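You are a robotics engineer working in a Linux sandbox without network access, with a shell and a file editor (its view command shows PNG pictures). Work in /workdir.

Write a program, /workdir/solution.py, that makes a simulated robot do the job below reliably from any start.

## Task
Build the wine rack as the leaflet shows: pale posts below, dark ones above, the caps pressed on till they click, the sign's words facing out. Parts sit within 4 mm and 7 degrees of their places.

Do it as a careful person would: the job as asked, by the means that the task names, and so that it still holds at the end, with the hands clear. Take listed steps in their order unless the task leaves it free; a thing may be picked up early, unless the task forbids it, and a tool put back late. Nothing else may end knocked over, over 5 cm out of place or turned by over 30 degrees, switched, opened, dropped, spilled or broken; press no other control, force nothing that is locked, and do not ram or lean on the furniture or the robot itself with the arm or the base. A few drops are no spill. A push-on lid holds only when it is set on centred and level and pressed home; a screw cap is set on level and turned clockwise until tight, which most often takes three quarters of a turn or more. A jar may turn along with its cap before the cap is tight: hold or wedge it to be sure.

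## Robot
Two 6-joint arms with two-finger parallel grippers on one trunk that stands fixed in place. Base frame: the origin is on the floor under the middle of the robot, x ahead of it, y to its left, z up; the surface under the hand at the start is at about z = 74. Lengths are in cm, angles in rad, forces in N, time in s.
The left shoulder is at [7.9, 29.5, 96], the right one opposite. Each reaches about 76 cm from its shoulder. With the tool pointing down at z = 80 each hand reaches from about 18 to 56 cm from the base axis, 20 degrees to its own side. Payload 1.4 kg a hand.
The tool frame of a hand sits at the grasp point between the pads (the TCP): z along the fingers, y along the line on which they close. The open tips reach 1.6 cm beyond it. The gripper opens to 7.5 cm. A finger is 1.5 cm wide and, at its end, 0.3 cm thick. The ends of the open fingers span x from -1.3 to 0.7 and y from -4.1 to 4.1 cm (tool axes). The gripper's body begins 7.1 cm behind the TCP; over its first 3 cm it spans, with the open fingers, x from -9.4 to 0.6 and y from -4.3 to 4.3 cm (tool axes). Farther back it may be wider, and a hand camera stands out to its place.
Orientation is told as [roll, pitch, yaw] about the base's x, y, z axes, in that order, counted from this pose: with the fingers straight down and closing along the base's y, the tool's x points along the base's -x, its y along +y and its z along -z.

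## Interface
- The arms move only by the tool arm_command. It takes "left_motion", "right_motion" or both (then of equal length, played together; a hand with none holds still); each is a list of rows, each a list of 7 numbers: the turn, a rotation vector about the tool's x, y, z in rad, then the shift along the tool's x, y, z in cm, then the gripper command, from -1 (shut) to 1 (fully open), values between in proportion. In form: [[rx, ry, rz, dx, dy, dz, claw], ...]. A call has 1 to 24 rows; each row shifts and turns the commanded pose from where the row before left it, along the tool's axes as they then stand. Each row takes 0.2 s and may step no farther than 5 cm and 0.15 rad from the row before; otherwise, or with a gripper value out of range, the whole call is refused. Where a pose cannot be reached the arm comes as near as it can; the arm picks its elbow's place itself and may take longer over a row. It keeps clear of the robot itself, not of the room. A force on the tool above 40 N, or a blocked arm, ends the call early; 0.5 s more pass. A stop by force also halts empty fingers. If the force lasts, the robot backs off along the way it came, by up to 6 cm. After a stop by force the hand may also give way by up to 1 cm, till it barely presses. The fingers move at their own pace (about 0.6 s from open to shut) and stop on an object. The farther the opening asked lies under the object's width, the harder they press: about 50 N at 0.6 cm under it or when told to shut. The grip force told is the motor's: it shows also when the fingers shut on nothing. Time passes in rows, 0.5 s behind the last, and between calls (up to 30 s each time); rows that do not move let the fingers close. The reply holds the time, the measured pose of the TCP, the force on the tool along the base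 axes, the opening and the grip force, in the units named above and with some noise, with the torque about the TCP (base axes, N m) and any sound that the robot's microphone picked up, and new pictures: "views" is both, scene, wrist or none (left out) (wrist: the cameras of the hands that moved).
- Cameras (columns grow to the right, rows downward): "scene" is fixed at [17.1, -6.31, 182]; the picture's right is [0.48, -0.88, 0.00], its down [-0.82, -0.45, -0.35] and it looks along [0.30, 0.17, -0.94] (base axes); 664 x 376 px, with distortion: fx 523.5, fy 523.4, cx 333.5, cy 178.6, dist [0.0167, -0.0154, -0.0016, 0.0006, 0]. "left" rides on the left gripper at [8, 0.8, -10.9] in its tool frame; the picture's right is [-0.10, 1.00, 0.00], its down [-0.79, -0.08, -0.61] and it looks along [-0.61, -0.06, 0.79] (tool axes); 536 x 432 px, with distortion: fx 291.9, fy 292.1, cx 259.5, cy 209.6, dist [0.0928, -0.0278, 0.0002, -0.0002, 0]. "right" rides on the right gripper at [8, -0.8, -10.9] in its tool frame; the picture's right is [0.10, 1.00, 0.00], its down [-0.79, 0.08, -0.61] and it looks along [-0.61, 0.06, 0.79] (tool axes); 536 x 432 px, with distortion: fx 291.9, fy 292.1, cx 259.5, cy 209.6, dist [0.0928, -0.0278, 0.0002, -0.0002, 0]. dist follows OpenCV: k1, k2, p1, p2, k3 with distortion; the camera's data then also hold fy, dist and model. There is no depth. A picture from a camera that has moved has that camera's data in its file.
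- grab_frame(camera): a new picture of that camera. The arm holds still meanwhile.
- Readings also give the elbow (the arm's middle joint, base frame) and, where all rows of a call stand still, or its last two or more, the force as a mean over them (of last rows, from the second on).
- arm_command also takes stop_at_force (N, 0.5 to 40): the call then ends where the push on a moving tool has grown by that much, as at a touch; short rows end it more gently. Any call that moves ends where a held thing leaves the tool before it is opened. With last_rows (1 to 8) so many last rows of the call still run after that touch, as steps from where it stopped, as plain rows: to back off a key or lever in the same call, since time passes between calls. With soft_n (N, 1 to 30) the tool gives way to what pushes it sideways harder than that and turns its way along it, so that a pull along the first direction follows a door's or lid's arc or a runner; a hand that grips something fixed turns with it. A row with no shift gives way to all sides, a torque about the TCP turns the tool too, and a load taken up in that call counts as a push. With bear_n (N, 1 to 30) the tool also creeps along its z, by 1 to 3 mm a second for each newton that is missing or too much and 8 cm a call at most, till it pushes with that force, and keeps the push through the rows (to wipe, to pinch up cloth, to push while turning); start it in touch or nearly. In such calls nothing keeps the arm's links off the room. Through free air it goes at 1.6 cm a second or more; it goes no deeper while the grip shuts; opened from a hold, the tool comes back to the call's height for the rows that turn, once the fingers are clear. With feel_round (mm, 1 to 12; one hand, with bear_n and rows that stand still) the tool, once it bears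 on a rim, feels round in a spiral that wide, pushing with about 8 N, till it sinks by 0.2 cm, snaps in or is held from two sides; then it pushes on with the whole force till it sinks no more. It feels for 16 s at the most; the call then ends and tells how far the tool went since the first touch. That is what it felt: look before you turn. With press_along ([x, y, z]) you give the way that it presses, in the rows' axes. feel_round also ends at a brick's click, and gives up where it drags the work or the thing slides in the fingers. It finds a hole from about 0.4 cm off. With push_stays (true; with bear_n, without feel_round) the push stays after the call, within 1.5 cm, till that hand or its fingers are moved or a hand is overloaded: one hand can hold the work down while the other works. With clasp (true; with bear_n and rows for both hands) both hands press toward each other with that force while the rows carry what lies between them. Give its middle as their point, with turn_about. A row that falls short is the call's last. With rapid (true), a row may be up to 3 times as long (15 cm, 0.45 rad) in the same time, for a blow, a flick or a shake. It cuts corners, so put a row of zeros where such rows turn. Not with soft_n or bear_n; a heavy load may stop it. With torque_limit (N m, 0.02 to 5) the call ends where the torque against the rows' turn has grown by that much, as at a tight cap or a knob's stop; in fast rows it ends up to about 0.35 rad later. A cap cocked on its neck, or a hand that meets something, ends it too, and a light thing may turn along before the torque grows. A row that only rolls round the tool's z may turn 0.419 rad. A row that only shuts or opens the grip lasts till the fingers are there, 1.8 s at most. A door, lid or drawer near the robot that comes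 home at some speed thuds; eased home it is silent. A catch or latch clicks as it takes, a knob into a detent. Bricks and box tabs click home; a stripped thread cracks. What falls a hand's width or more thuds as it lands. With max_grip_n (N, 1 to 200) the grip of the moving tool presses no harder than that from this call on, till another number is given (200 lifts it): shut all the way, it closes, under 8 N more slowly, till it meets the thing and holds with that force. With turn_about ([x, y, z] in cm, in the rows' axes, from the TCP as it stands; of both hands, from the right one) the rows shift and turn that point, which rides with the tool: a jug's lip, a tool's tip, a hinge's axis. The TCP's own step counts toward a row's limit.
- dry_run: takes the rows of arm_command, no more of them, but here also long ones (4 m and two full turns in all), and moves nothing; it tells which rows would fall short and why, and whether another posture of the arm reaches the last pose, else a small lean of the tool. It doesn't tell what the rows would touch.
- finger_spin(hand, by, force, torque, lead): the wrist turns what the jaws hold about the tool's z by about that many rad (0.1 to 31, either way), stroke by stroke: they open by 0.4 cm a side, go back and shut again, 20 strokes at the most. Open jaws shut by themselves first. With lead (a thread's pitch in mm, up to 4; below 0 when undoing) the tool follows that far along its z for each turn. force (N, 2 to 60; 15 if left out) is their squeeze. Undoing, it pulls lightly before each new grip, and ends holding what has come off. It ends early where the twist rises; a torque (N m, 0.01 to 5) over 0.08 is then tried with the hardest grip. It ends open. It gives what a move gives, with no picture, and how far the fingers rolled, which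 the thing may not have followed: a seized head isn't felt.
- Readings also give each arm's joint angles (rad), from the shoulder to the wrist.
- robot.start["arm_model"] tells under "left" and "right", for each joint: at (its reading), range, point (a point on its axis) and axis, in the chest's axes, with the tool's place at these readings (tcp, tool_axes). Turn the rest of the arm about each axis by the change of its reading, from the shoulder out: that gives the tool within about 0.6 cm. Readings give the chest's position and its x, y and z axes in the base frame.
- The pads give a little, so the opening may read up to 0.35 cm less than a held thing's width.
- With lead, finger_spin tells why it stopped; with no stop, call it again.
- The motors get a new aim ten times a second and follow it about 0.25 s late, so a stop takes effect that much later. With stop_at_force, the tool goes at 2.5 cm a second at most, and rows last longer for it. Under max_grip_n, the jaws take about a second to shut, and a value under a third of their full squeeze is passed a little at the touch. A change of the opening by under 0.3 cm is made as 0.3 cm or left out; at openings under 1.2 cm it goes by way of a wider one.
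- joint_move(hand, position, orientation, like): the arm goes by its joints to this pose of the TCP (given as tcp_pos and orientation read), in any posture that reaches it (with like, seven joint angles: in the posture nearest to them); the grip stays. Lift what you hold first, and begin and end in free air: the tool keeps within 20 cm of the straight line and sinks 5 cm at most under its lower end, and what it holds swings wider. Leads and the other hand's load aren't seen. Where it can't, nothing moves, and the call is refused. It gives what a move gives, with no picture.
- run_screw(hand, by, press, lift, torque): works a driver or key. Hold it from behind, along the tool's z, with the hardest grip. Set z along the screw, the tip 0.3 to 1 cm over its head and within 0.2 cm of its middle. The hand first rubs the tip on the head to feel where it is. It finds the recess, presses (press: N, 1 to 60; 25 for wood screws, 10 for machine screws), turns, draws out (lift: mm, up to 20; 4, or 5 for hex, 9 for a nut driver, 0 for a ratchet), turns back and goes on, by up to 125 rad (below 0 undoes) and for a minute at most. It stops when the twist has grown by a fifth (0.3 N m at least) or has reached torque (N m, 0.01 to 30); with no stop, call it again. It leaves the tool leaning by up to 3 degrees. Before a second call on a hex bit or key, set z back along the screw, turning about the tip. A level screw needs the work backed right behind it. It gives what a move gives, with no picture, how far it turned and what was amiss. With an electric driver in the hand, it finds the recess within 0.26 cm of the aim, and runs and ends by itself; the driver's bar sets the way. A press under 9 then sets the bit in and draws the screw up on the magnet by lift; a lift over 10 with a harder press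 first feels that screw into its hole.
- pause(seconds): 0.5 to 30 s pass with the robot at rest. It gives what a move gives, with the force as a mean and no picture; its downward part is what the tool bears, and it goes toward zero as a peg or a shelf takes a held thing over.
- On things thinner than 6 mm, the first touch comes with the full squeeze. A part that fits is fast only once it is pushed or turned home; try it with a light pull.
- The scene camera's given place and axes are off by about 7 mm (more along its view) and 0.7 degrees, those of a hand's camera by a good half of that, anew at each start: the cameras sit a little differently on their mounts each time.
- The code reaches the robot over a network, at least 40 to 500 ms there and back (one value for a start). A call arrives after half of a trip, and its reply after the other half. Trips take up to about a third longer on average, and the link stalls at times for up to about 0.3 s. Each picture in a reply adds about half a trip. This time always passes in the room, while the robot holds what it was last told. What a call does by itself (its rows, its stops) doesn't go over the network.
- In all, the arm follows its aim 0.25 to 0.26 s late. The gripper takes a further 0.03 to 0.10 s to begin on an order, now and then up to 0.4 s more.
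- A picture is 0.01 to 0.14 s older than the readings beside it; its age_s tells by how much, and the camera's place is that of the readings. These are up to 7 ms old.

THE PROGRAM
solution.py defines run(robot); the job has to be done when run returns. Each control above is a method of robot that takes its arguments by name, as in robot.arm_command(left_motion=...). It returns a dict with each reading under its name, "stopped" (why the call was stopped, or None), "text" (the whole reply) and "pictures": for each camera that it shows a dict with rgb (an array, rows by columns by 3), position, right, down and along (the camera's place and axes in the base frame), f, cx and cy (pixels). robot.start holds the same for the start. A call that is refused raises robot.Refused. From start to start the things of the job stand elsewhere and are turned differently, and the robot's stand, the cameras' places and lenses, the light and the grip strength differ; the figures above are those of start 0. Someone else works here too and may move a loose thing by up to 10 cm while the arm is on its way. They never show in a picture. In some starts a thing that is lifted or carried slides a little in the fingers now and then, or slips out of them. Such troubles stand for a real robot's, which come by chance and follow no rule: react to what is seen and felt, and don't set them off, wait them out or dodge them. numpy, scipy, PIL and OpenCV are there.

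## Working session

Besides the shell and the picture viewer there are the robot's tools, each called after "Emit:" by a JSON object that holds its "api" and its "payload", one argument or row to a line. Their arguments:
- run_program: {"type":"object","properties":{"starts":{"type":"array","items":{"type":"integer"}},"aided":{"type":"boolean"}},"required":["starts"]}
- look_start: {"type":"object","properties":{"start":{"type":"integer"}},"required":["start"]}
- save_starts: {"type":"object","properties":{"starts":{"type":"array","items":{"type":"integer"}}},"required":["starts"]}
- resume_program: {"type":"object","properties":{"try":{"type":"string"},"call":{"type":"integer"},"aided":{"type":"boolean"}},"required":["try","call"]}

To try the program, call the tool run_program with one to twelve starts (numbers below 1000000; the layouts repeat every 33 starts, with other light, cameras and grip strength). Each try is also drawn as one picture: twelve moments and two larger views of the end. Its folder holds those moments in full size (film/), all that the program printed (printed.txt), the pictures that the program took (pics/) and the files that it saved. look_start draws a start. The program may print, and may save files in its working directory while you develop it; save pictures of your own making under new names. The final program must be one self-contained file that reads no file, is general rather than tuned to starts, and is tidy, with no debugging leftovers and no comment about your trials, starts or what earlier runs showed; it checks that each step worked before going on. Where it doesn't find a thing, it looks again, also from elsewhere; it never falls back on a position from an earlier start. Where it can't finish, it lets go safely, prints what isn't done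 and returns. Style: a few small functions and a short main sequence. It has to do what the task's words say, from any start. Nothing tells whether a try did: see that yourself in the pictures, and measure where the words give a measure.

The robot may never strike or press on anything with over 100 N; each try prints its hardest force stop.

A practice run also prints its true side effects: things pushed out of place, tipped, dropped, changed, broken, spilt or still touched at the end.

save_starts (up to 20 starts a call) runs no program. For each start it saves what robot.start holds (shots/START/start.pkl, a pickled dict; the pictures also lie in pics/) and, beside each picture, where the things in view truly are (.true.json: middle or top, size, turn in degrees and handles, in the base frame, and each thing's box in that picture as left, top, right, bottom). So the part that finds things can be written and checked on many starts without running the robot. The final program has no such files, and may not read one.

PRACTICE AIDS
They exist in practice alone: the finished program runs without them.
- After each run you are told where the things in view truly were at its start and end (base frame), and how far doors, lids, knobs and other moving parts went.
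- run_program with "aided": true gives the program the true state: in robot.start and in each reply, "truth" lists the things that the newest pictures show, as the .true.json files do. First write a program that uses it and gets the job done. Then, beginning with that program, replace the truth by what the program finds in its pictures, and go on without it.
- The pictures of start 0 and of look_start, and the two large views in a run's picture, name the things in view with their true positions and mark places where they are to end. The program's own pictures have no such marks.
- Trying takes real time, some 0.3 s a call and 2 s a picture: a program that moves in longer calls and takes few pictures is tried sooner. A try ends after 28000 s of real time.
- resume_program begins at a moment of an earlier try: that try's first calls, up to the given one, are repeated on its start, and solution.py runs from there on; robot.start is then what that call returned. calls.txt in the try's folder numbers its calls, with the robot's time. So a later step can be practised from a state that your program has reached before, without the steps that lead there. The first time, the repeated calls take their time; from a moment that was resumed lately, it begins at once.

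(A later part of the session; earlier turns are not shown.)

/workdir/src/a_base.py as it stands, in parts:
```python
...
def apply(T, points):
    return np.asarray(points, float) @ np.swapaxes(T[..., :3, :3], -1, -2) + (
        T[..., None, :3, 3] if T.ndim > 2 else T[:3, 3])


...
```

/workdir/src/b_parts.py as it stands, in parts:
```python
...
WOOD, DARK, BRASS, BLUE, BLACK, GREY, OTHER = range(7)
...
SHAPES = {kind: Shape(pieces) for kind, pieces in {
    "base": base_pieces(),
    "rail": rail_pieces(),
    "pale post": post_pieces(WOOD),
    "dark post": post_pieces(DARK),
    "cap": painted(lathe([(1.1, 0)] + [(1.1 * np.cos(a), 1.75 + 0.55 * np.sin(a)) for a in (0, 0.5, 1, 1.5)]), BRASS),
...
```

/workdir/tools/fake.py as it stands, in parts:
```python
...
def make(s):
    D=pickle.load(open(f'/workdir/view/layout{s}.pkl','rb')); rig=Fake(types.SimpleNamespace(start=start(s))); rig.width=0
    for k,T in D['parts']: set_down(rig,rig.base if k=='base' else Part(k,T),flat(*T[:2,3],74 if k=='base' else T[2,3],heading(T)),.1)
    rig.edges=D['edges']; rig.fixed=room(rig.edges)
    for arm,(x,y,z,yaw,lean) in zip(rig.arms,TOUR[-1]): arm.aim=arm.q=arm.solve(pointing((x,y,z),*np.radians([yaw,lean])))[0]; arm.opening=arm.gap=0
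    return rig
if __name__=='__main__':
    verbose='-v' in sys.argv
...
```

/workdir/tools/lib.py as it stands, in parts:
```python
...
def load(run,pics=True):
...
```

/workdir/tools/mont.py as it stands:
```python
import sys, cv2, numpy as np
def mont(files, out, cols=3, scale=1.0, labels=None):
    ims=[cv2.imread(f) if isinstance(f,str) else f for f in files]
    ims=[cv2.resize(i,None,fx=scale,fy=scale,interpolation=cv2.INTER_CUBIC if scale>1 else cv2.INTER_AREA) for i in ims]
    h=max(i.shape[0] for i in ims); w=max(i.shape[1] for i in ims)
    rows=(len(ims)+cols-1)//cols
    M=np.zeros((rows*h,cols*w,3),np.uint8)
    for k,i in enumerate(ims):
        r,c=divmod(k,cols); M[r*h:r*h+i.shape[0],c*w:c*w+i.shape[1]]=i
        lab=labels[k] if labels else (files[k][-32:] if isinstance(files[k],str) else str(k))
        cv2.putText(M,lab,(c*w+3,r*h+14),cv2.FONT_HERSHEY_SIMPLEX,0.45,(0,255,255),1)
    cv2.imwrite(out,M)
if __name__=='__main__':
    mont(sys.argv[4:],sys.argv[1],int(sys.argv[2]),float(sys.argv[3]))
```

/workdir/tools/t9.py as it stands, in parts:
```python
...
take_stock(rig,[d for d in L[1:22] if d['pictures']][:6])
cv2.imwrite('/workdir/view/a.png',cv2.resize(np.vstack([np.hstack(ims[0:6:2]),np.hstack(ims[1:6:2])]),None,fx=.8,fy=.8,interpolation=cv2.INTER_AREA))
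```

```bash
cut('k_skills.py','def check(','def tool_at','''def check(rig, part, *arms):
    """Looks at a part anew, and makes sure that it is where it is thought to be."""
    rig.scene.shake(part, 0.3)
    if not is_seen(rig.look(*arms, at=part), part) and part.parent is None:
        mislay(rig, part)
        raise Trouble(f"the {part.kind} is not where it was")


def close_in(rig, arm, part, hold):
    """Takes a close look at a part and brings the open fingers to this pose on it."""
    for _ in range(3):
        check(rig, part, *(rig.arms if part.parent else [arm]))
        T = part.world() @ hold
        if norm(twist(inv(T) @ arm.world())[:2]) < 1.3:
            break
        rig.glide(arm, T @ shift(z=-BACK), learn=0.7)
    rig.glide(arm, T @ shift(z=-BACK + 0.5), T @ shift(z=-BACK + 1.3), learn=0.9)
    rig.glide(arm, T)


def pick(rig, arm, part, handling, G, way, q):
    """Takes a part up, from where it lies or from the other hand."""
    other = rig.other(arm)
    rig.move(arm, arm.solve(part.world() @ way @ G @ shift(z=-BACK), q)[0], handling.opening)
    close_in(rig, arm, part, way @ G @ shift(z=handling.sink))
    rig.set_fingers(0.0, arm)
    log("gripped", part.kind, arm.gap, twist(inv(part.world() @ way @ G) @ arm.world()))  # dev
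    if abs(arm.gap - handling.width + 0.1) > 0.35:
        if other.load is not part:
            mislay(rig, part)
        raise Trouble(f"the grip on the {part.kind} failed")
    arm.load, arm.grip.T, part.parent, part.T = part, np.eye(4), arm.grip, inv(G)
    rig.scene.doubt(arm.grip, IN_HAND)
    rig.scene.doubt(part, np.zeros(6))
    if other.load is part:
        return let_go(rig, other)
    rig.glide(arm, shift(z=3.5) @ arm.world(), learn=0.7)
    rig.lift_clear(arm)


''')
cut('k_skills.py','def let_go(','    def hover(aside','''def let_go(rig, arm):
    arm.load = None
    rig.set_fingers(min(7.5, arm.gap + 1.7), arm)
    rig.withdraw(arm, back=6.5)


def catch(rig, arm, seat, turn):
    """Lines the load up over its seat by the pictures of both hands, and tries till it goes a little way on."""
    part = arm.load
    over, caught, *onward = min(map(seat.entry, (-1, 1)), key=lambda entry: as_held(
        rig, arm, seat.pose() @ np.array(entry) @ turn, 1)[0].max())

''')
sub('k_skills.py','''                tally = rig.look(*rig.arms)
                log("look''','''                tally = rig.look(*rig.arms, at=part)
                log("look''')
cut('k_skills.py','def put_on(','def loose(','''def press_home(rig, arm):
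    """Presses a cap on, harder each time, and tells whether it has clicked; other parts only get a touch."""
    for force in (18, 25, 33) if arm.load.kind == "cap" else (3,):
        rig.press(arm, force)
        log("push", force, arm.force, rig.sounds)  # dev
        if arm.load.kind == "cap" and ("snap" in rig.sounds or "click" in rig.sounds):
            return True
    return False


def put_on(rig, arm, seat, turn, q):
    part, depth, watcher = arm.load, DEPTH[arm.load.kind], rig.other(arm)
    for post in seat.posts():
        (post or rig.base).under.append(part)
    over, reached = arm.solve(np.array([tool_at(arm, shift(z=depth + z) @ seat.pose() @ turn) for z in (2.2, 1.7, 1.2)]), q)
    rig.move(arm, over[np.argmax(reached & np.isfinite(arm.strain(over)) | [False, False, True])])
    rig.move(watcher, viewpoint(rig, watcher, apply(shift(z=depth) @ seat.pose(), seat.marks()), heading(arm.world()))[1], 0.0)
    for _ in range(3):
        rig.sounds = ""
        catch(rig, arm, seat, turn)
        clicked = press_home(rig, arm)
        rig.scene.loosen(arm.grip, IN_HAND)
        rig.scene.drift(arm, 1.0)
        tally = rig.look(*rig.arms, at=part)
        miss = offsets(part, seat, seat.pose() @ turn)
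        log("SEATED?", miss, "share", share(tally, part), "click" * clicked, "grip", twist(arm.grip.T))  # dev
        if clicked or part.kind != "cap" and seat.holds(part):
            seat.receive(part)
            return let_go(rig, arm)
        if part.kind != "cap" and seat.holds(part, 0.6 * depth):
            set_down(rig, part, part.world(), 0.1)
            rig.scene.loosen(part, [0, 0, 0.6, 0, 0.04 * (part.kind == "rail"), 0])
            let_go(rig, arm)
            return check(rig, part, *rig.arms)
        rig.withdraw(arm, up=max(0.5, depth + 0.8 - miss[:, 2].min()))
    raise Trouble(f"the {part.kind} does not go on")


def put_down(rig, arm, spot, turn, q):
    """Lowers the load onto the table; unless it stands upright there, it is then to be found anew."""
    part, T = arm.load, spot.T @ turn
    rig.move(arm, arm.solve(tool_at(arm, shift(z=3) @ T), q)[0])
    rig.look(arm, at=part)
    rig.hover(arm, tool_at(arm, shift(z=0.8) @ T), T[None, :3, 3], 0.3)
    rig.glide(arm, tool_at(arm, shift(z=-0.3) @ T), pace=0.5)
    if T[2, 2] < 0.999:
        mislay(rig, part)
        return let_go(rig, arm)
    set_down(rig, part, flat(*part.world()[:2, 3], T[2, 3], heading(part.world())), 0.3)
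    let_go(rig, arm)
    check(rig, part, arm)


def carry(rig, part, goal, taking, leaving):
    """Takes a part to a seat or a spot with the best arm and grasp."""
    costs = taking.cost + leaving.cost
    choice = np.unravel_index(costs.argmin(), costs.shape)
    arm, (way, q_take), (turn, q_leave) = rig.arms[choice[0]], taking.of(choice), leaving.of(choice)
    log("CARRY", part.kind, part.world()[:3, 3], "to", goal.pose()[:3, 3], arm.side, "grasp", choice[1], "way", taking.best[choice], "cost", taking.cost[choice], leaving.cost[choice])  # dev
    make_room(rig, arm, np.linspace(q_take, q_leave, 7))
    pick(rig, arm, part, taking.handling, taking.handling.grasps[choice[1]], way, q_take)
    (put_on if isinstance(goal, Seat) else put_down)(rig, arm, goal, turn, q_leave)


''')
cut('k_skills.py','def bring(','','''def tipped(part):
    """The pose, from a spot, in which a held part comes nearest to standing (a cap) or lies flattest (others)."""
    options = [pointing((0, 0, 0), 0, lean) @ part.T for lean in np.radians([-30, -15, 0, 15, 28, 40])]
    T = min(options, key=lambda T: -T[2, 2] if part.kind == "cap" else np.ptp(apply(T, part.shape.points)[:, 2]))
    return shift(*-apply(T, part.shape.middle)[:2], -apply(T, part.shape.points)[:, 2].min()) @ T


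def set_aside(rig, arm):
    """Puts what a hand holds on a free spot, upright if the grasp allows it."""
    part = arm.load
    for margin, lie in itertools.product((2.5, 1.2), (np.eye(4), tipped(part))):
        spots = np.array(thinned(free_spots(rig, part, margin=margin), (32, arm.pivots[0, 1] / 1.5), 40)).reshape(-1, 1, 4, 4)
        turns = HANDLING[part.kind].turns @ lie
        costs, q = as_held(rig, arm, (spots @ turns).reshape(-1, 4, 4), 3) if len(spots) else ([np.inf], None)
        if np.min(costs) < np.inf:
            spot, turn = divmod(np.argmin(costs + np.arange(len(costs)) / len(costs) * 2), len(turns))
            log("ASIDE", part.kind, spots[spot, 0, :2, 3], "tilt", np.degrees(np.arccos(lie[2, 2])))  # dev
            make_room(rig, arm, np.linspace(arm.q, q[spot * len(turns) + turn], 7))
            return put_down(rig, arm, Spot(spots[spot, 0]), turns[turn], q[spot * len(turns) + turn])
    raise Trouble(f"there is no room to put the {part.kind} down")


def wishes(rig, part, seat):
    """For each arm, what each grasp is worth to it when it takes a part over."""
    return np.minimum(Grips(rig, part, seat.pose(), False).cost, 15 + HANDLING[part.kind].costs)


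def deliver(rig, arm, seat):
    """Puts the load on its seat; if the grasp does not allow that, it hands the load over or puts it down."""
    part, handling, taker = arm.load, HANDLING[seat.kind], rig.other(arm)
    costs, q = as_held(rig, arm, seat.pose() @ handling.turns, DEPTH[part.kind] + 1.2)
    log("DELIVER", part.kind, arm.side, costs.min())  # dev
    if costs.min() < (5 if part.fallen else np.inf):
        make_room(rig, arm, np.linspace(arm.q, q[costs.argmin()], 7))
        return put_on(rig, arm, seat, handling.turns[costs.argmin()], q[costs.argmin()])
    plan = part.kind != "cap" and meeting(rig, arm, part, arm.grip.T @ part.T, arm.gap, wishes(rig, part, seat)[rig.arms.index(taker)])
    if not plan:
        return set_aside(rig, arm)
    q_giver, q_taker, turn, G = plan
    park(rig, taker)
    rig.move(arm, q_giver)
    pick(rig, taker, part, handling, G, turn, q_taker)
    part.fallen = False


def salvage(rig, part, seat):
    """Picks a part up, however it lies, if there is a grasp from which it can be taken on."""
    options, wanted = [], wishes(rig, part, seat)
    for handling in [HANDLING[part.kind]] + FALLEN[part.kind] * part.fallen:
        taking = Grips(rig, part, part.T, True, handling=handling)
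        leaving = Grips(rig, part, seat.pose(), False, handling=handling).cost
        costs = taking.cost + np.where(leaving < 5, leaving, 6 + (wanted.min(1)[::-1, None] > 14) * 4)
        options += [(costs[choice], leaving[choice] < 5, taking, choice) for choice in zip(*np.nonzero(costs < np.inf))]
    for cost, direct, taking, choice in sorted(options, key=lambda option: option[0])[:8]:
        arm, G, (way, q) = rig.arms[choice[0]], taking.handling.grasps[choice[1]], taking.of(choice)
        if direct or part.kind == "cap" or meeting(rig, arm, part, inv(G), taking.handling.width, wanted[1 - choice[0]]):
            log("SALVAGE", part.kind, arm.side, taking.handling.width, choice[1], cost, direct, len(options))  # dev
            park(rig, rig.other(arm))
            pick(rig, arm, part, taking.handling, G, way, q)
            return True
    return False


def fetch(rig, seat):
    """Takes a part straight to its seat, or else into a hand or to a spot from which it can be taken there."""
    parts = sorted(loose(rig, seat.kind), key=lambda part: part.T[0, 3])
    if any(salvage(rig, part, seat) for part in parts if part.fallen):
        return
    parts = [part for part in parts if not part.fallen][:1 if seat.kind == "rail" and rig.troubles < 2 else 6]
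    if not parts:
        raise Trouble(f"no {seat.kind} can be reached")
    takings = {part: Grips(rig, part, part.T, True) for part in parts}
    leaving = Grips(rig, parts[0], seat.pose(), False)
    part = min(parts, key=lambda part: (takings[part].cost + leaving.cost).min() + 5 * (part is not seat.wanted))
    if np.isfinite(takings[part].cost + leaving.cost).any():
        return carry(rig, part, seat, takings[part], leaving)
    part = min(parts, key=lambda part: takings[part].cost.min())
    spots = thinned(free_spots(rig, part), (32, (part.T[1, 3] + seat.pose()[1, 3]) / 2), 30)
    if not (stage(rig, part, spots, leaving) or part.kind != "cap" and salvage(rig, part, seat)):
        raise Trouble(f"there is no way to bring the {part.kind} to its seat")


def bring(rig, seat):
    """Takes a part one stage nearer to its seat, and tells whether the seat is filled."""
    holders = [arm for arm in rig.arms if arm.load]
    seated = [part for part in loose(rig, seat.kind) if seat.holds(part) and seat.kind != "cap"]
    if seated:
        seat.receive(seated[0])
    elif holders:
        deliver(rig, holders[0], seat)
    elif not seat.part:
        fetch(rig, seat)
    return seat.part is not None
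''')
sub('l_arrange.py','''        options = [stances(Space(arm, TRUNK + rig.fixed, []), seat.kind, poses, handling.depth + rise)[0] + extra[:, None] + tight
''','''        options = [stances(Space(arm, TRUNK + rig.fixed, []), poses, handling.grasps, handling.opening, DEPTH[seat.kind] + rise)[0] + extra[:, None] + tight
''')
sub('l_arrange.py','HANDLING["dowel"]','DOWELS')
sub('l_arrange.py','stances(rig.workspace(arm), "dowel", way[0] @ holds, 1)','stances(rig.workspace(arm), way[0] @ holds, handling.grasps, handling.opening, 1)')
sub('l_arrange.py','stances(rig.workspace(arm, rig.base), "dowel", way[-1] @ holds, 1)','stances(rig.workspace(arm, rig.base), way[-1] @ holds, handling.grasps, handling.opening, 1)')
sub('l_arrange.py','check(rig, base, rig.look(*rig.arms))','check(rig, base, *rig.arms)')
sub('l_arrange.py','''            drag(rig, goal)
''','''            drag(rig, goal)
    return True
''')
sub('l_arrange.py','''    caps, seats, rack = loose(rig, "cap"), rig.steps[-1], finished(rig, rig.base.T)
    if not caps:
        return
''','''    caps, seats, rack = loose(rig, "cap"), rig.steps[-1], finished(rig, rig.base.T)
    for cap in caps:
        if cap.fallen and salvage(rig, cap, None):
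            return set_aside(rig, cap.parent.parent)
    if not caps:
        return True
''')
sub('l_arrange.py','''rack + loose(rig, "cap"))
''','''rack + loose(rig, "cap"))
    return True
''')
cut('k_skills.py','def salvage(','    for cost, direct','''def salvage(rig, part, seat):
    """Picks a part up, however it lies, if there is a grasp from which it can be taken on."""
    options, wanted = [], wishes(rig, part, seat) if part.kind != "cap" else np.zeros((2, 1))
    for handling in [HANDLING[part.kind]] + FALLEN[part.kind] * part.fallen:
        taking = Grips(rig, part, part.T, True, handling=handling)
        leaving = Grips(rig, part, seat.pose(), False, handling=handling).cost if seat else taking.cost + np.inf
        costs = taking.cost + np.where(leaving < 5, leaving, 6 + (wanted.min(1)[::-1, None] > 14) * 4)
        options += [(costs[choice], leaving[choice] < 5, taking, choice) for choice in zip(*np.nonzero(costs < np.inf))]
''')
E
cat > src/m_recover.py <<'E'
# ---------------------------------------------------------------- getting over trouble


def inspect(rig, points, count):
    """Views of some points from so many sides."""
    views = []
    for _ in range(count):
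        options = [(*viewpoint(rig, arm, points, unlike=[view.T for view in views]), arm) for arm in rig.arms]
        _, q, arm = min(options, key=lambda option: option[0])
        make_room(rig, arm, np.linspace(arm.q, q, 5))
        rig.move(arm, q, 0.0)
        rig.look(arm)
        views += rig.seen
    return views


def examine(rig, part, views, point, paint):
    """Takes a close look at a sighting, and enters the lost part there if it matches."""
    others = [other for other in rig.scene.parts if norm(other.world()[:2, 3] - point[:2]) < 30]
    space, corners = Space(None, [TOP], others), np.array(list(itertools.product(*zip(part.shape.points.min(0), part.shape.points.max(0)))))
    T = Traces(views, part.kind).poses(point, paint, space)[0][1]
    views += inspect(rig, apply(T, 1.2 * corners), 3)
    poses = Traces(views, part.kind).poses(point, paint, space)
    near = sorted(views, key=lambda view: norm(view.camera.project(view.T, point)[0] - (260, 130)) / 8 + norm(view.T[:3, 3] - point))[:4]
    matched, T = best_match(rig.scene.parts, near, part.kind, [T for score, T in poses[:12] if score > poses[0][0] - 0.15])
    log("EXAMINED", part.kind, matched, apply(T, part.shape.middle), "x", T[:3, 0], "z", T[:3, 2])  # dev
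    if matched < (0.25 if part.kind == "sign" else 0.4):
        return False
    rig.missing.remove(part)
    level = ground(rig, T) if part.kind != "mat" else flat(*T[:2, 3], TABLE, heading(T))
    standing = norm(apply(T, corners) - apply(level, corners)).max() < 0.6 or part.kind not in FALLEN
    set_down(rig, part, level if standing else T, 0.2)
    part.fallen = not standing
    rig.scene.loosen(part, np.array([0.15, 0.15, 0.15, 0.01, 0.01, 0.01]) * part.fallen)
    return True


def search(rig):
    """Looks for the lost parts, first around where they last were and then all over the table."""
    front, right, _ = rig.edges
    around, views, tried = [part.T[:2, 3] for part in rig.missing if part.T[0, 3]], [], []
    for part in rig.scene.parts:
        if part.parent is None and any(norm(part.T[:2, 3] - place) < 25 for place in around):
            rig.scene.shake(part, 0.4)
    for x, y in around + [(front + dx, right + dy) for dy in (16, 44, 72, 100) for dx in (14, 40)]:
        if rig.missing:
            points = np.array([(x + dx, y + dy, TABLE + 2) for dx in (-13, 0, 13) for dy in (-16, 0, 16)])
            views = views[-6:] + inspect(rig, points, 2)
            tally = fit_each(rig, views)
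            for part in [part for part in rig.scene.parts if part.kind in FALLEN and part.parent is None]:
                if tally.get(part, (0, 0))[0] > 50 and share(tally, part) < 0.2:
                    log("GONE", part.kind, part.T[:3, 3], tally[part])  # dev
                    mislay(rig, part)
        for part in list(rig.missing):
            fit_each(rig, views)
            for point, paint in itertools.islice(Traces(views, part.kind).sightings(rig.edges, rig.base), 2):
                if not any(kind == part.kind and norm(point - place) < 4 for kind, place in tried):
                    if examine(rig, part, views, point, paint):
                        break
                    tried.append((part.kind, point))


def free_hands(rig):
    """Draws the hands back from the parts, and notes what they have lost."""
    rig.relax(*rig.arms)
    for arm in sorted(rig.arms, key=lambda arm: arm.load is not None):
        part = arm.load
        for below in rig.scene.parts:
            below.under = [other for other in below.under if other is not part]
        if part and arm.gap < 0.3:
            arm.load = None
            mislay(rig, part)
        elif part:
            rig.lift_clear(arm)
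        elif arm.gap > arm.opening + 0.3 or rig.space(arm).gaps(*arm.spheres(arm.q)).min() < 1:
            rig.set_fingers(min(7.5, max(arm.opening, arm.gap + 1.6)), arm)
            rig.withdraw(arm, back=6.5)


def persist(rig, step, *things):
    """Repeats a step till it tells that it is done; after trouble it frees the hands and finds what got lost."""
    rig.troubles, trouble, searched = 0, None, list(rig.missing)
    for _ in range(24):
        try:
            if trouble:
                free_hands(rig)
            lost = rig.missing != searched or trouble and rig.missing
            for arm in rig.arms:
                if arm.load and (lost or step is not bring or trouble and rig.troubles % 3 == 0):
                    set_aside(rig, arm)
            if lost:
                search(rig)
            trouble, searched = None, list(rig.missing)
            if step(rig, *things):
                return
        except Trouble as error:
            log("TROUBLE", error)  # dev
            trouble, rig.troubles = error, rig.troubles + 1
            if rig.troubles == 8:
                break
    raise trouble or Trouble("a step makes no headway")
E
python3 - <<'E'
import sys; sys.path.insert(0,'/workdir/tools')
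from edit import sub,cut
sub('z_main.py','''        persist(rig, search)
''','''        search(rig)
''')
sub('z_main.py','''            for _ in range(3):
                if seat.part is None:
                    checkpoint(rig)  # dev
                    persist(rig, bring, seat)
''','''            checkpoint(rig)  # dev
            persist(rig, bring, seat)
''')
sub('../tools/fake.py',"if a[0]=='CARRY': rig.width","if a[0] in('SALVAGE','DELIVER','meeting','ASIDE'): print(' ',*a)\n        if a[0]=='SALVAGE': rig.width=a[3]\n        if a[0]=='DELIVER': rig.width=HANDLING[a[1]].width\n        if a[0]=='CARRY': rig.width")
sub('../tools/fake.py',"            arm.gap=arm.opening if arm.opening>0 else self.width or .8\n","            arm.gap=arm.opening if arm.opening>0 else arm.gap if arm.load else self.width or .8\n")
sub('../tools/fake.py',"    def look(","    def align(self,arm): arm.astray=False\n    def look(")
E
cd tools; export OMP_NUM_THREADS=1 OPENBLAS_NUM_THREADS=1; (python3 fake.py 11 16 > ../view/o0.txt 2>&1 & python3 fake.py 31 0 > ../view/o1.txt 2>&1; wait); cat ../view/o?.txt | cut -c1-220
```

```text
BASE [48.67  9.64] 83.3 to [40. 12.] 71.3 28.8
11 ok 22 cR2 cR2 sL3 rR5 rL3 pL2 pR2 pR1 pR1 rL2 rL2 dL2 dR2 dR1 dR0 rL5 rR2 rL5 cL3 cL5 cR3 cR3 67s sim 718s
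BASE [44.9   8.49] -86.8 to [38.  6.] -74.8 25.7
TROUBLE the right arm finds no free way
16 ok 27 cL3 sR3 rL4 rL6 pR2 pR1 pR1 pR1 pR1 pR1 pR2 rL1 rL2 dR2 dR1 dR1 dR0 dR0 dR1 dR1 dR1 rL2 rL1 cL3 cR4 cR3 cR3 340s sim 692s
BASE [38.31 12.37] -173.3 to [38.31 12.37] -173.3 43.6
TROUBLE there is no way to bring the sign to its seat
  seat [37.31 20.86 75.8 ] [2.47 7.31]
  part [ 23.66 -15.47  74.4 ] -69 [2.75 3.8 ] 2 18.0
31 there is no way to bring the sign to its seat 0  224s sim 16s
BASE [49.15 10.5 ] -95.6 to [40.  9.] -55.6 26.7
0 ok 20 cR2 sR3 rL4 rL5 pR2 pR1 pR1 pR0 rL2 rL2 dR2 dR1 dR1 dR0 rL1 rL3 cL4 cR5 cL3 cR3 74s sim 668s
```

```bash
cd /workdir && cat > tools/plan.py <<'E'
# plan.py layout... : top view of layouts
import sys; sys.path.insert(0,'/workdir/tools')
from lib import *
def top(parts,edges,S=5):
    im=np.full((70*S,130*S,3),235,np.uint8); px=lambda P:np.c_[(72-P[:,1])*S,(84-P[:,0])*S].astype(np.int32)
    C={WOOD:(90,160,210),DARK:(30,50,100),BRASS:(0,200,240),BLUE:(130,100,70),BLACK:(20,20,20)}
    cv2.polylines(im,[px(np.array([(90,edges[1]),(edges[0],edges[1]),(edges[0],edges[2]),(90,edges[2])]))],False,(0,0,0))
    pcs=[(apply(T,SHAPES[k].points[a:b]),p) for k,T in parts for a,b,p in zip(SHAPES[k].ends,SHAPES[k].ends[1:],SHAPES[k].paints)]
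    for P,p in sorted(pcs,key=lambda x:x[0][:,2].max()): cv2.fillConvexPoly(im,cv2.convexHull(px(P)),C[p])
    for x in range(20,81,10): cv2.putText(im,str(x),(0,(84-x)*S),0,.35,(0,0,0))
    for y in range(-50,71,10): cv2.putText(im,str(y),((72-y)*S-6,10),0,.35,(0,0,0))
    return im
if __name__=='__main__':
    ims=[]
    for s in sys.argv[1:]:
        D=pickle.load(open(f'/workdir/view/layout{s}.pkl','rb')); ims.append(top(D['parts'],D['edges']))
    mont(ims,'/workdir/view/a.png',2,1,sys.argv[1:])
E
python3 tools/plan.py 31 28 16 11
```

```text
(no output)
```

View /workdir/view/a.png

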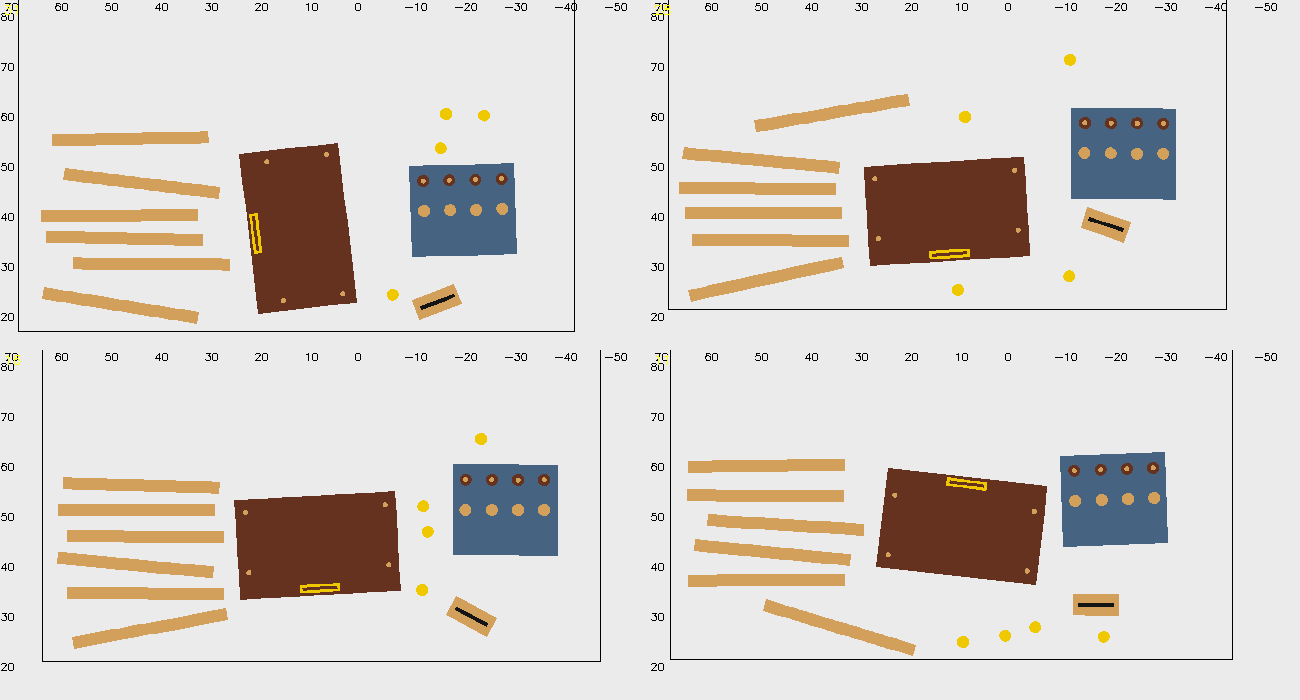

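```bash
cd /workdir; wc -l src/*; cat src/a_base.py src/b_parts.py src/c_arm.py
```

```text
    84 src/a_base.py
   113 src/b_parts.py
   183 src/c_arm.py
   199 src/d_vision.py
   159 src/e_scene.py
   143 src/f_find.py
   116 src/g_space.py
   167 src/h_rig.py
   134 src/i_survey.py
   186 src/j_plan.py
   347 src/k_skills.py
   140 src/l_arrange.py
   101 src/m_recover.py
    37 src/z_main.py
  2109 total
import copy
import itertools

import cv2
import numpy as np
from scipy import ndimage
from scipy.optimize import linear_sum_assignment
from scipy.sparse.csgraph import dijkstra
from scipy.spatial.transform import Rotation as Rot


class Trouble(Exception):
    """A step did not work out."""


# ---------------------------------------------------------------- rigid poses (4x4, cm)

QUARTER = np.pi / 2
DOWN = np.diag([-1.0, 1.0, -1.0, 1.0])


def pose(p=(0, 0, 0), turn=(0, 0, 0)):
    T = np.eye(4)
    T[:3, :3] = cv2.Rodrigues(np.array(turn, float))[0]
    T[:3, 3] = p
    return T


def shift(x=0.0, y=0.0, z=0.0):
    return pose((x, y, z))


def flat(x, y, z, yaw=0.0):
    return pose((x, y, z), (0, 0, yaw))


def pointing(p, yaw, lean):
    """The tool at p, its fingers down and swung forward by lean toward yaw."""
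    return flat(*p, yaw) @ pose(turn=(0, -lean, 0)) @ DOWN


def inv(T):
    return np.linalg.inv(T)


def apply(T, points):
    return np.asarray(points, float) @ np.swapaxes(T[..., :3, :3], -1, -2) + (
        T[..., None, :3, 3] if T.ndim > 2 else T[:3, 3])


def rotation_vector(R):
    v = (R[..., [2, 0, 1], [1, 2, 0]] - R[..., [1, 2, 0], [2, 0, 1]]) / 2
    return unit(v) * np.arctan2(norm(v), (np.einsum("...ii", R) - 1) / 2)[..., None]


def twist(T):
    """The shift and the rotation vector of a pose, or of several."""
    return np.concatenate([T[..., :3, 3], rotation_vector(T[..., :3, :3])], -1)


def skew(v):
    return np.array([[0, -v[2], v[1]], [v[2], 0, -v[0]], [-v[1], v[0], 0]])


def adjoint(T):
    """Turns a small motion in a frame's own axes into one in the base frame."""
    R = T[:3, :3]
    return np.block([[R, skew(T[:3, 3]) @ R], [np.zeros((3, 3)), R]])


def heading(T):
    return np.arctan2(T[1, 0], T[0, 0])


def wrap(angle):
    return (angle + np.pi) % (2 * np.pi) - np.pi


def norm(v):
    return np.linalg.norm(v, axis=-1)


def unit(v):
    return v / np.maximum(norm(v), 1e-9)[..., None]
# ---------------------------------------------------------------- the kit

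TABLE = 74.0
WOOD, DARK, BRASS, BLUE, BLACK, GREY, OTHER = range(7)
BOARD, RIM, RAIL, POST, CAP, MAT = 1.8, 2.8, 2.8, 7.4, 2.3, 0.8  # heights
DOWEL = 4.2  # a dowel's free length
ROWS, SPAN, SLOT = (-4.65, 7.35), 14.0, -8.55  # the dowels and the sign's slot on the base
BACKDROP = 200  # flat things are drawn behind all that stands on them
LANDS = (-4.2, 4.2)  # where a rail has its full height between the scallops


def slab(x0, x1, y0, y1, z0, z1, nx=1, ny=1):
    xs, ys = np.linspace(x0, x1, nx + 1), np.linspace(y0, y1, ny + 1)
    return [np.array(list(itertools.product(xs[i:i + 2], ys[j:j + 2], (z0, z1))))
            for i in range(nx) for j in range(ny)]


def lathe(profile, x=0.0, y=0.0):
    a = np.arange(20) * np.pi / 10
    return [np.vstack([np.c_[x + r * np.cos(a), y + r * np.sin(a), 0 * a + z] for r, z in profile])]


def painted(pieces, paint, behind=0.0):
    """Convex pieces with their colour, and how much farther back than they lie they are drawn."""
    return [(points, paint, behind) for points in pieces]


def dowel(x, y, z):
    top = z + DOWEL
    return painted(lathe([(0.4, z), (0.4, z + RAIL)], x, y)
                   + lathe([(0.4, z + RAIL), (0.4, top - 0.3), (0.25, top)], x, y), WOOD)


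def base_pieces():
    pieces = painted(slab(-16, 16, -9.85, 9.85, 0, BOARD, 6, 4), DARK, BACKDROP)
    for x, y in itertools.product((-SPAN, SPAN), ROWS):
        pieces += dowel(x, y, BOARD)
    for s in (-1, 1):
        pieces += painted(slab(-3.95, 3.95, SLOT + 0.4 * s, SLOT + 0.75 * s, RIM, RIM, 3)
                          + slab(3.6 * s, 3.95 * s, SLOT - 0.4, SLOT + 0.4, RIM, RIM), BRASS)
    return pieces


def rail_pieces():
    u, radius = np.linspace(-2.97, 2.97, 7), 3.98
    xs = np.r_[-15.6, -12.4, u - 8.4, u, u + 8.4, 12.4, 15.6]
    hs = np.r_[RAIL, RAIL, np.tile(RAIL - 1.33 + radius - np.sqrt(radius ** 2 - u ** 2), 3), RAIL, RAIL]
    body = [np.array([(xs[k], y, z) for k in (i, i + 1) for y in (-1.1, 1.1) for z in (0, hs[k])])
            for i in range(len(xs) - 1)]
    return painted(body, WOOD) + painted(lathe([(0.46, RAIL)], -SPAN) + lathe([(0.46, RAIL)], SPAN), DARK, -0.3)


def post_pieces(paint):
    body = sum((lathe([(1.1, POST * i / 3), (1.1, POST * (i + 1) / 3)]) for i in range(3)), [])
    return painted(body, paint) + dowel(0, 0, POST)


class Shape:
    def __init__(self, pieces):
        points, paints, behind = zip(*pieces)
        self.points, self.paints, self.behind = np.vstack(points), np.array(paints), np.array(behind)
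        self.ends = np.cumsum([0] + [len(p) for p in points])
        self.middles = np.array([p.mean(0) for p in points])
        self.middle = (self.points.min(0) + self.points.max(0)) / 2
        self.level = np.array([np.ptp(p[:, 2]) == 0 for p in points])


SHAPES = {kind: Shape(pieces) for kind, pieces in {
    "base": base_pieces(),
    "rail": rail_pieces(),
    "pale post": post_pieces(WOOD),
    "dark post": post_pieces(DARK),
    "cap": painted(lathe([(1.1, 0)] + [(1.1 * np.cos(a), 1.75 + 0.55 * np.sin(a)) for a in (0, 0.5, 1, 1.5)]), BRASS),
    "sign": painted(slab(-3.5, 3.5, -0.3, 0.3, 0, 1.05, 3) + slab(-3.5, 3.5, -0.3, 0.3, 1.05, 4.2, 3), BLACK),
    "stand": painted(slab(-4.5, 4.5, -2.05, 2.05, 0, 0.4, 2), WOOD, BACKDROP)
    + painted(slab(-3.75, 3.75, -0.9, -0.5, 0.4, 1.45, 3) + slab(-3.75, 3.75, 0.5, 0.9, 0.4, 1.45, 3), WOOD),
    "mat": painted(slab(-10.4, 10.4, -9, 9, 0, MAT, 4, 3), BLUE, BACKDROP),
}.items()}


class Frame:
    """A pose that is being estimated, given in the frame of its parent (none: the robot's base)."""

    def __init__(self, T, parent=None):
        self.T, self.parent = T, parent

    def world(self):
        return self.T if self.parent is None else self.parent.world() @ self.T

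    def slopes(self):
        return adjoint(self.world())

    def state(self):
        return self.T

    def restore(self, T, step):
        self.T = T @ pose(step[:3], step[3:])


class Part(Frame):
    def __init__(self, kind, T):
        super().__init__(T)
        self.kind, self.shape = kind, SHAPES[kind]
        self.under, self.fallen = [], False  # the parts that are set on it; whether it lies otherwise than it stands

    def covered(self):
        """Which of its pieces lie inside or right under the parts that are set on it."""
        hidden = np.zeros(len(self.shape.paints), bool)
        for other in self.under:
            x, y, z = apply(inv(other.world()) @ self.world(), self.shape.middles).T
            low, high = other.shape.points.min(0), other.shape.points.max(0)
            hidden |= (low[0] < x) & (x < high[0]) & (np.abs(y) < 0.5) & (-0.2 < z) & (z < min(high[2], RAIL) - 0.2)
        return hidden
# ---------------------------------------------------------------- the arms

JOINTS = [0, 1, 3, 4, 5, 6]
# What is unknown of an arm: joint offsets, their drift with posture, sag under gravity, its stand.
OFFSET, DRIFT, SAG, STAND = (slice(6 * i, 6 * i + 6) for i in range(4))
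ARM_DOUBT = np.r_[[0.04] * 6, np.radians([0.12, 0.12, 0.12, 0.15, 0.15, 0.15]),
                  0, 0.02, 0.02, 0.02, 0.02, 0, [0.7] * 3, [0.02] * 3]
STIFFNESS = np.array([80, 80, 80, 11, 11, 10]) * 100.0  # N cm for each rad that a joint trails its command
FRICTION = np.radians([0.3, 0.62, 0.62, 0.48, 0.47, 0.42])  # how far a joint trails before it moves
FINGERTIP = np.array([0.64, 0, 1.6])
FINGER = np.array([(1.6, -0.7, 0.3), (-5.2, -8.2, 2.35), (-7.2, -9.4, 2.7)])  # z, the back edge's x, thickness


def gripper_pieces(gap):
    finger = np.array([(x, y + gap / 2, z) for z, back, thick in FINGER for x in (back, 0.65) for y in (0, thick)])
    return [finger, finger * [1, -1, 1]] + slab(-9.4, 0.6, -4.3, 4.3, -10.1, -6.3)


def finger_spheres():
    """Spheres (x, y, z, radius) that fill a shut finger."""
    for z in (1.15, 0.2, -1.0, -2.4, -4.0, -5.8):
        back, thick = (np.interp(-z, -FINGER[:, 0], FINGER[:, i]) for i in (1, 2))
        radius = max(0.45, thick / 2 + 0.1)
        for x in np.linspace(back + radius, 0.65 - radius, int((0.65 - back) / (1.7 * radius)) + 1):
            yield x, thick / 2, z, radius


FINGER_SPHERES = np.array(list(finger_spheres()))
HAND_SPHERES = np.array([(x, y, -8.6, 2.0) for x in (-7.6, -4.4, -1.2) for y in (-2.6, 0, 2.6)]
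                        + [(-4.4, 0, -12.5, 3.6), (1, 0, -13, 1), (3.5, 0, -13, 1), (6, 0, -13, 1), (9.1, 0, -12.3, 2.6)])


def hand_spheres(gap):
    fingers = FINGER_SPHERES + [0, gap / 2, 0, 0]
    return np.vstack([fingers, fingers * [1, -1, 1, 1], HAND_SPHERES])


class Arm:
    """One arm: where its motors say it is, and where it truly is by the estimated errors."""

    def __init__(self, side, start):
        model = start["arm_model"][side]
        self.side, self.parent = side, None
        self.chest = shift(*start["chest position"])
        self.axes = unit(np.array(model["axis"], float)[JOINTS])
        self.pivots = apply(self.chest, np.array(model["point"])[JOINTS])
        self.rest, self.range = np.array(model["at"])[JOINTS], np.array(model["range"])[JOINTS]
        self.tool = self.chest @ pose(model["tcp"], Rot.from_matrix(np.array(model["tool_axes"]).T).as_rotvec())
        self.screws = np.zeros((6, 4, 4))
        for screw, axis, pivot in zip(self.screws, self.axes, self.pivots):
            screw[:3] = np.c_[skew(axis), np.cross(pivot, axis)]
        self.errors = np.zeros(len(ARM_DOUBT))
        self.read(start)
        self.aim, self.opening, self.load, self.astray = self.q, self.gap, None, False
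        self.bias, self.sense = np.zeros(6), np.zeros(6)
        self.parked = self.solve(pointing((25, 34 * np.sign(self.pivots[0, 1]), 102), 0, 0.15))[0]
        self.grip, self.camera = Frame(np.eye(4), self), Camera(self, start["pictures"][side])

    def read(self, reply):
        T = shift(*reply[self.side + "_tcp_pos"])
        T[:3, :3] = Rot.from_euler("xyz", reply[self.side + "_orientation"]).as_matrix()
        self.reading = T @ DOWN
        self.q = self.solve(self.reading, np.array(reply[self.side + "_joint angles"])[JOINTS], true=False)[0]
        self.gap = reply[self.side + "_finger_gap"]
        self.force = np.array(reply[self.side + "_wrist_force"])

    def chain(self, q):
        """The tool's pose, the joints' places and their axes for these joint angles."""
        a = (q - self.rest)[..., None, None]
        links = np.eye(4) + np.sin(a) * self.screws + (1 - np.cos(a)) * (self.screws @ self.screws)
        for i in range(1, 6):
            links[..., i, :, :] = links[..., i - 1, :, :] @ links[..., i, :, :]
        R = links[..., :3, :3]
        places = (R @ self.pivots[..., None])[..., 0] + links[..., :3, 3]
        return links[..., 5, :, :] @ self.tool, places, (R @ self.axes[..., None])[..., 0]

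    def weights(self, q):
        """How much of the arm's weight bears on each joint, about 1 at most."""
        T, places, axes = self.chain(q)
        levers = (T[..., None, :3, 3] + 2 * places[..., 5:, :]) / 3 - places
        return (levers[..., 0] * axes[..., 1] - levers[..., 1] * axes[..., 0]) / [1, 35, 30, 12, 12, 1]

    def true_chain(self, q):
        e = self.errors
        T, places, axes = self.chain(q + e[OFFSET] + e[DRIFT] + e[SAG] * self.weights(q))
        stand = self.chest @ pose(*np.split(e[STAND], 2)) @ inv(self.chest)
        return stand @ T, apply(stand, places), axes @ stand[:3, :3].T

    def world(self):
        return self.true_chain(self.q)[0]

    def spheres(self, q, gap=None, limbs_only=False):
        """Middles and radii of spheres that fill the arm and the hand."""
        T, places, _ = self.true_chain(q)
        hand = HAND_SPHERES[-5:] if limbs_only else hand_spheres(self.gap if gap is None else gap)
        limbs = [places[..., i, :] * (1 - t) + places[..., i + 1, :] * t for i in (1, 2) for t in np.arange(6) / 6]
        limbs = np.stack(limbs[2:] + [places[..., i, :] for i in (3, 4, 5)], -2)
        return np.concatenate([apply(T, hand[:, :3]), limbs], -2), np.r_[hand[:, 3], [4.5] * 11, 4, 4]

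    def coarse(self, q):
        """Fewer and wider spheres, for the arm as an obstacle."""
        return [(point, max(radius, 1.2) + 1.5 * (radius > 3.9))
                for i, (point, radius) in enumerate(zip(*self.spheres(q))) if radius > 1.9 or i % 3 == 0]

    def strain(self, q):
        """Grows as joints near their limits or the elbow straightens; infinite beyond."""
        room = np.minimum(q - self.range[:, 0] - [0.2, 0.6, 0.2, 0, 0.25, 0], self.range[:, 1] - q - [0.2, 0, 0.5, 0, 0.25, 0])
        return np.where(room.min(-1) > 0.05, np.exp(-room / 0.12).sum(-1) + 2.5 * np.exp(-room[..., 2] / 0.25), np.inf)

    def yielding(self, q, force):
        """By how much the commands must lead the joints for the tool to push with this force."""
        T, places, axes = self.true_chain(q)
        return np.cross(axes, T[..., None, :3, 3] - places) @ force / STIFFNESS

    def slopes(self):
        """How the tool moves with each of the errors."""
        _, places, axes = self.true_chain(self.q)
        joints = np.c_[np.cross(places, axes), axes].T
        return np.c_[joints, joints, joints * self.weights(self.q), adjoint(self.chest)]

    def state(self):
        return self.errors

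    def restore(self, errors, step):
        self.errors = errors + step

    def solve(self, T, q=None, true=True):
        """Joint angles that bring the tool to a pose (or to each of several), and whether they do."""
        if q is None:
            q = self.guess(T)
        q = np.broadcast_to(q, T.shape[:-2] + (6,))
        slack = 0.03 if true else -0.1
        for _ in range(30):
            now, places, axes = self.true_chain(q) if true else self.chain(q)
            turn = rotation_vector(T[..., :3, :3] @ np.swapaxes(now[..., :3, :3], -1, -2))
            miss = np.concatenate([T[..., :3, 3] - now[..., :3, 3], 20 * turn], -1)
            if norm(miss).max() < 2e-3:
                break
            J = np.concatenate([np.cross(axes, now[..., None, :3, 3] - places), 20 * axes], -1)
            step = np.linalg.solve(J @ np.swapaxes(J, -1, -2) + 0.5 * np.eye(6), J @ miss[..., None])[..., 0]
            step /= np.maximum(1, np.abs(step).max(-1, keepdims=True) / 0.4)
            q = np.clip(q + step, self.range[:, 0] + slack, self.range[:, 1] - slack)
        return q, norm(miss) < 0.02

    def reach(self, poses):
        """Joint angles for poses close by."""
        q, reached = self.solve(np.array(poses), self.q)
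        if not reached[-1]:
            raise Trouble(f"a place is out of the {self.side} arm's reach")
        return q

    def guess(self, T):
        """The upright posture, swung toward a pose and rolled as it is."""
        def angles(T):
            out = T[..., :3, 3] - 15 * T[..., :3, 2] - self.pivots[0]
            swing = np.arctan2(out[..., 1], out[..., 0])
            return swing, wrap(np.arctan2(-T[..., 0, 1], T[..., 1, 1]) - swing)
        (swing, roll), (swing0, roll0) = angles(T), angles(self.tool)
        q = np.broadcast_to(self.rest, T.shape[:-2] + (6,)).copy()
        q[..., 0] += (swing - swing0) * self.axes[0, 2]
        q[..., 5] += (roll - roll0) * np.sign(self.axes[5, 2])
        return np.clip(q, *self.range.T)

    def led(self, path):
        """The commands for these joint angles: each joint is led by as much as its friction holds it back."""
        commands, last = [], self.q
        for q in path:
            moved = np.abs(q - last) > 0.002
            self.sense, last = np.where(moved, np.sign(q - last), self.sense), np.where(moved, q, last)
            commands.append(q + self.bias + FRICTION * self.sense)
        return commands

    def rows(self, path):
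        """arm_command rows that lead through these joint angles, and the angles at each row's end."""
        stops = [self.aim]
        for q in path:
            poses = self.chain(np.linspace(stops[-1], q, 9))[0]
            steps = twist(inv(poses[:-1]) @ poses[1:])
            count = max(norm(steps[:, :3]).max() / 0.56, norm(steps[:, 3:]).max() / 0.0175, np.abs(q - stops[-1]).max() / 0.15)
            stops += list(np.linspace(stops[-1], q, int(count) + 2)[1:])
        poses = self.chain(np.array(stops))[0]
        steps = twist(inv(poses[:-1]) @ poses[1:])
        return [[*map(float, s[3:]), *map(float, s[:3]), self.opening / 3.75 - 1] for s in steps], stops[1:]
```

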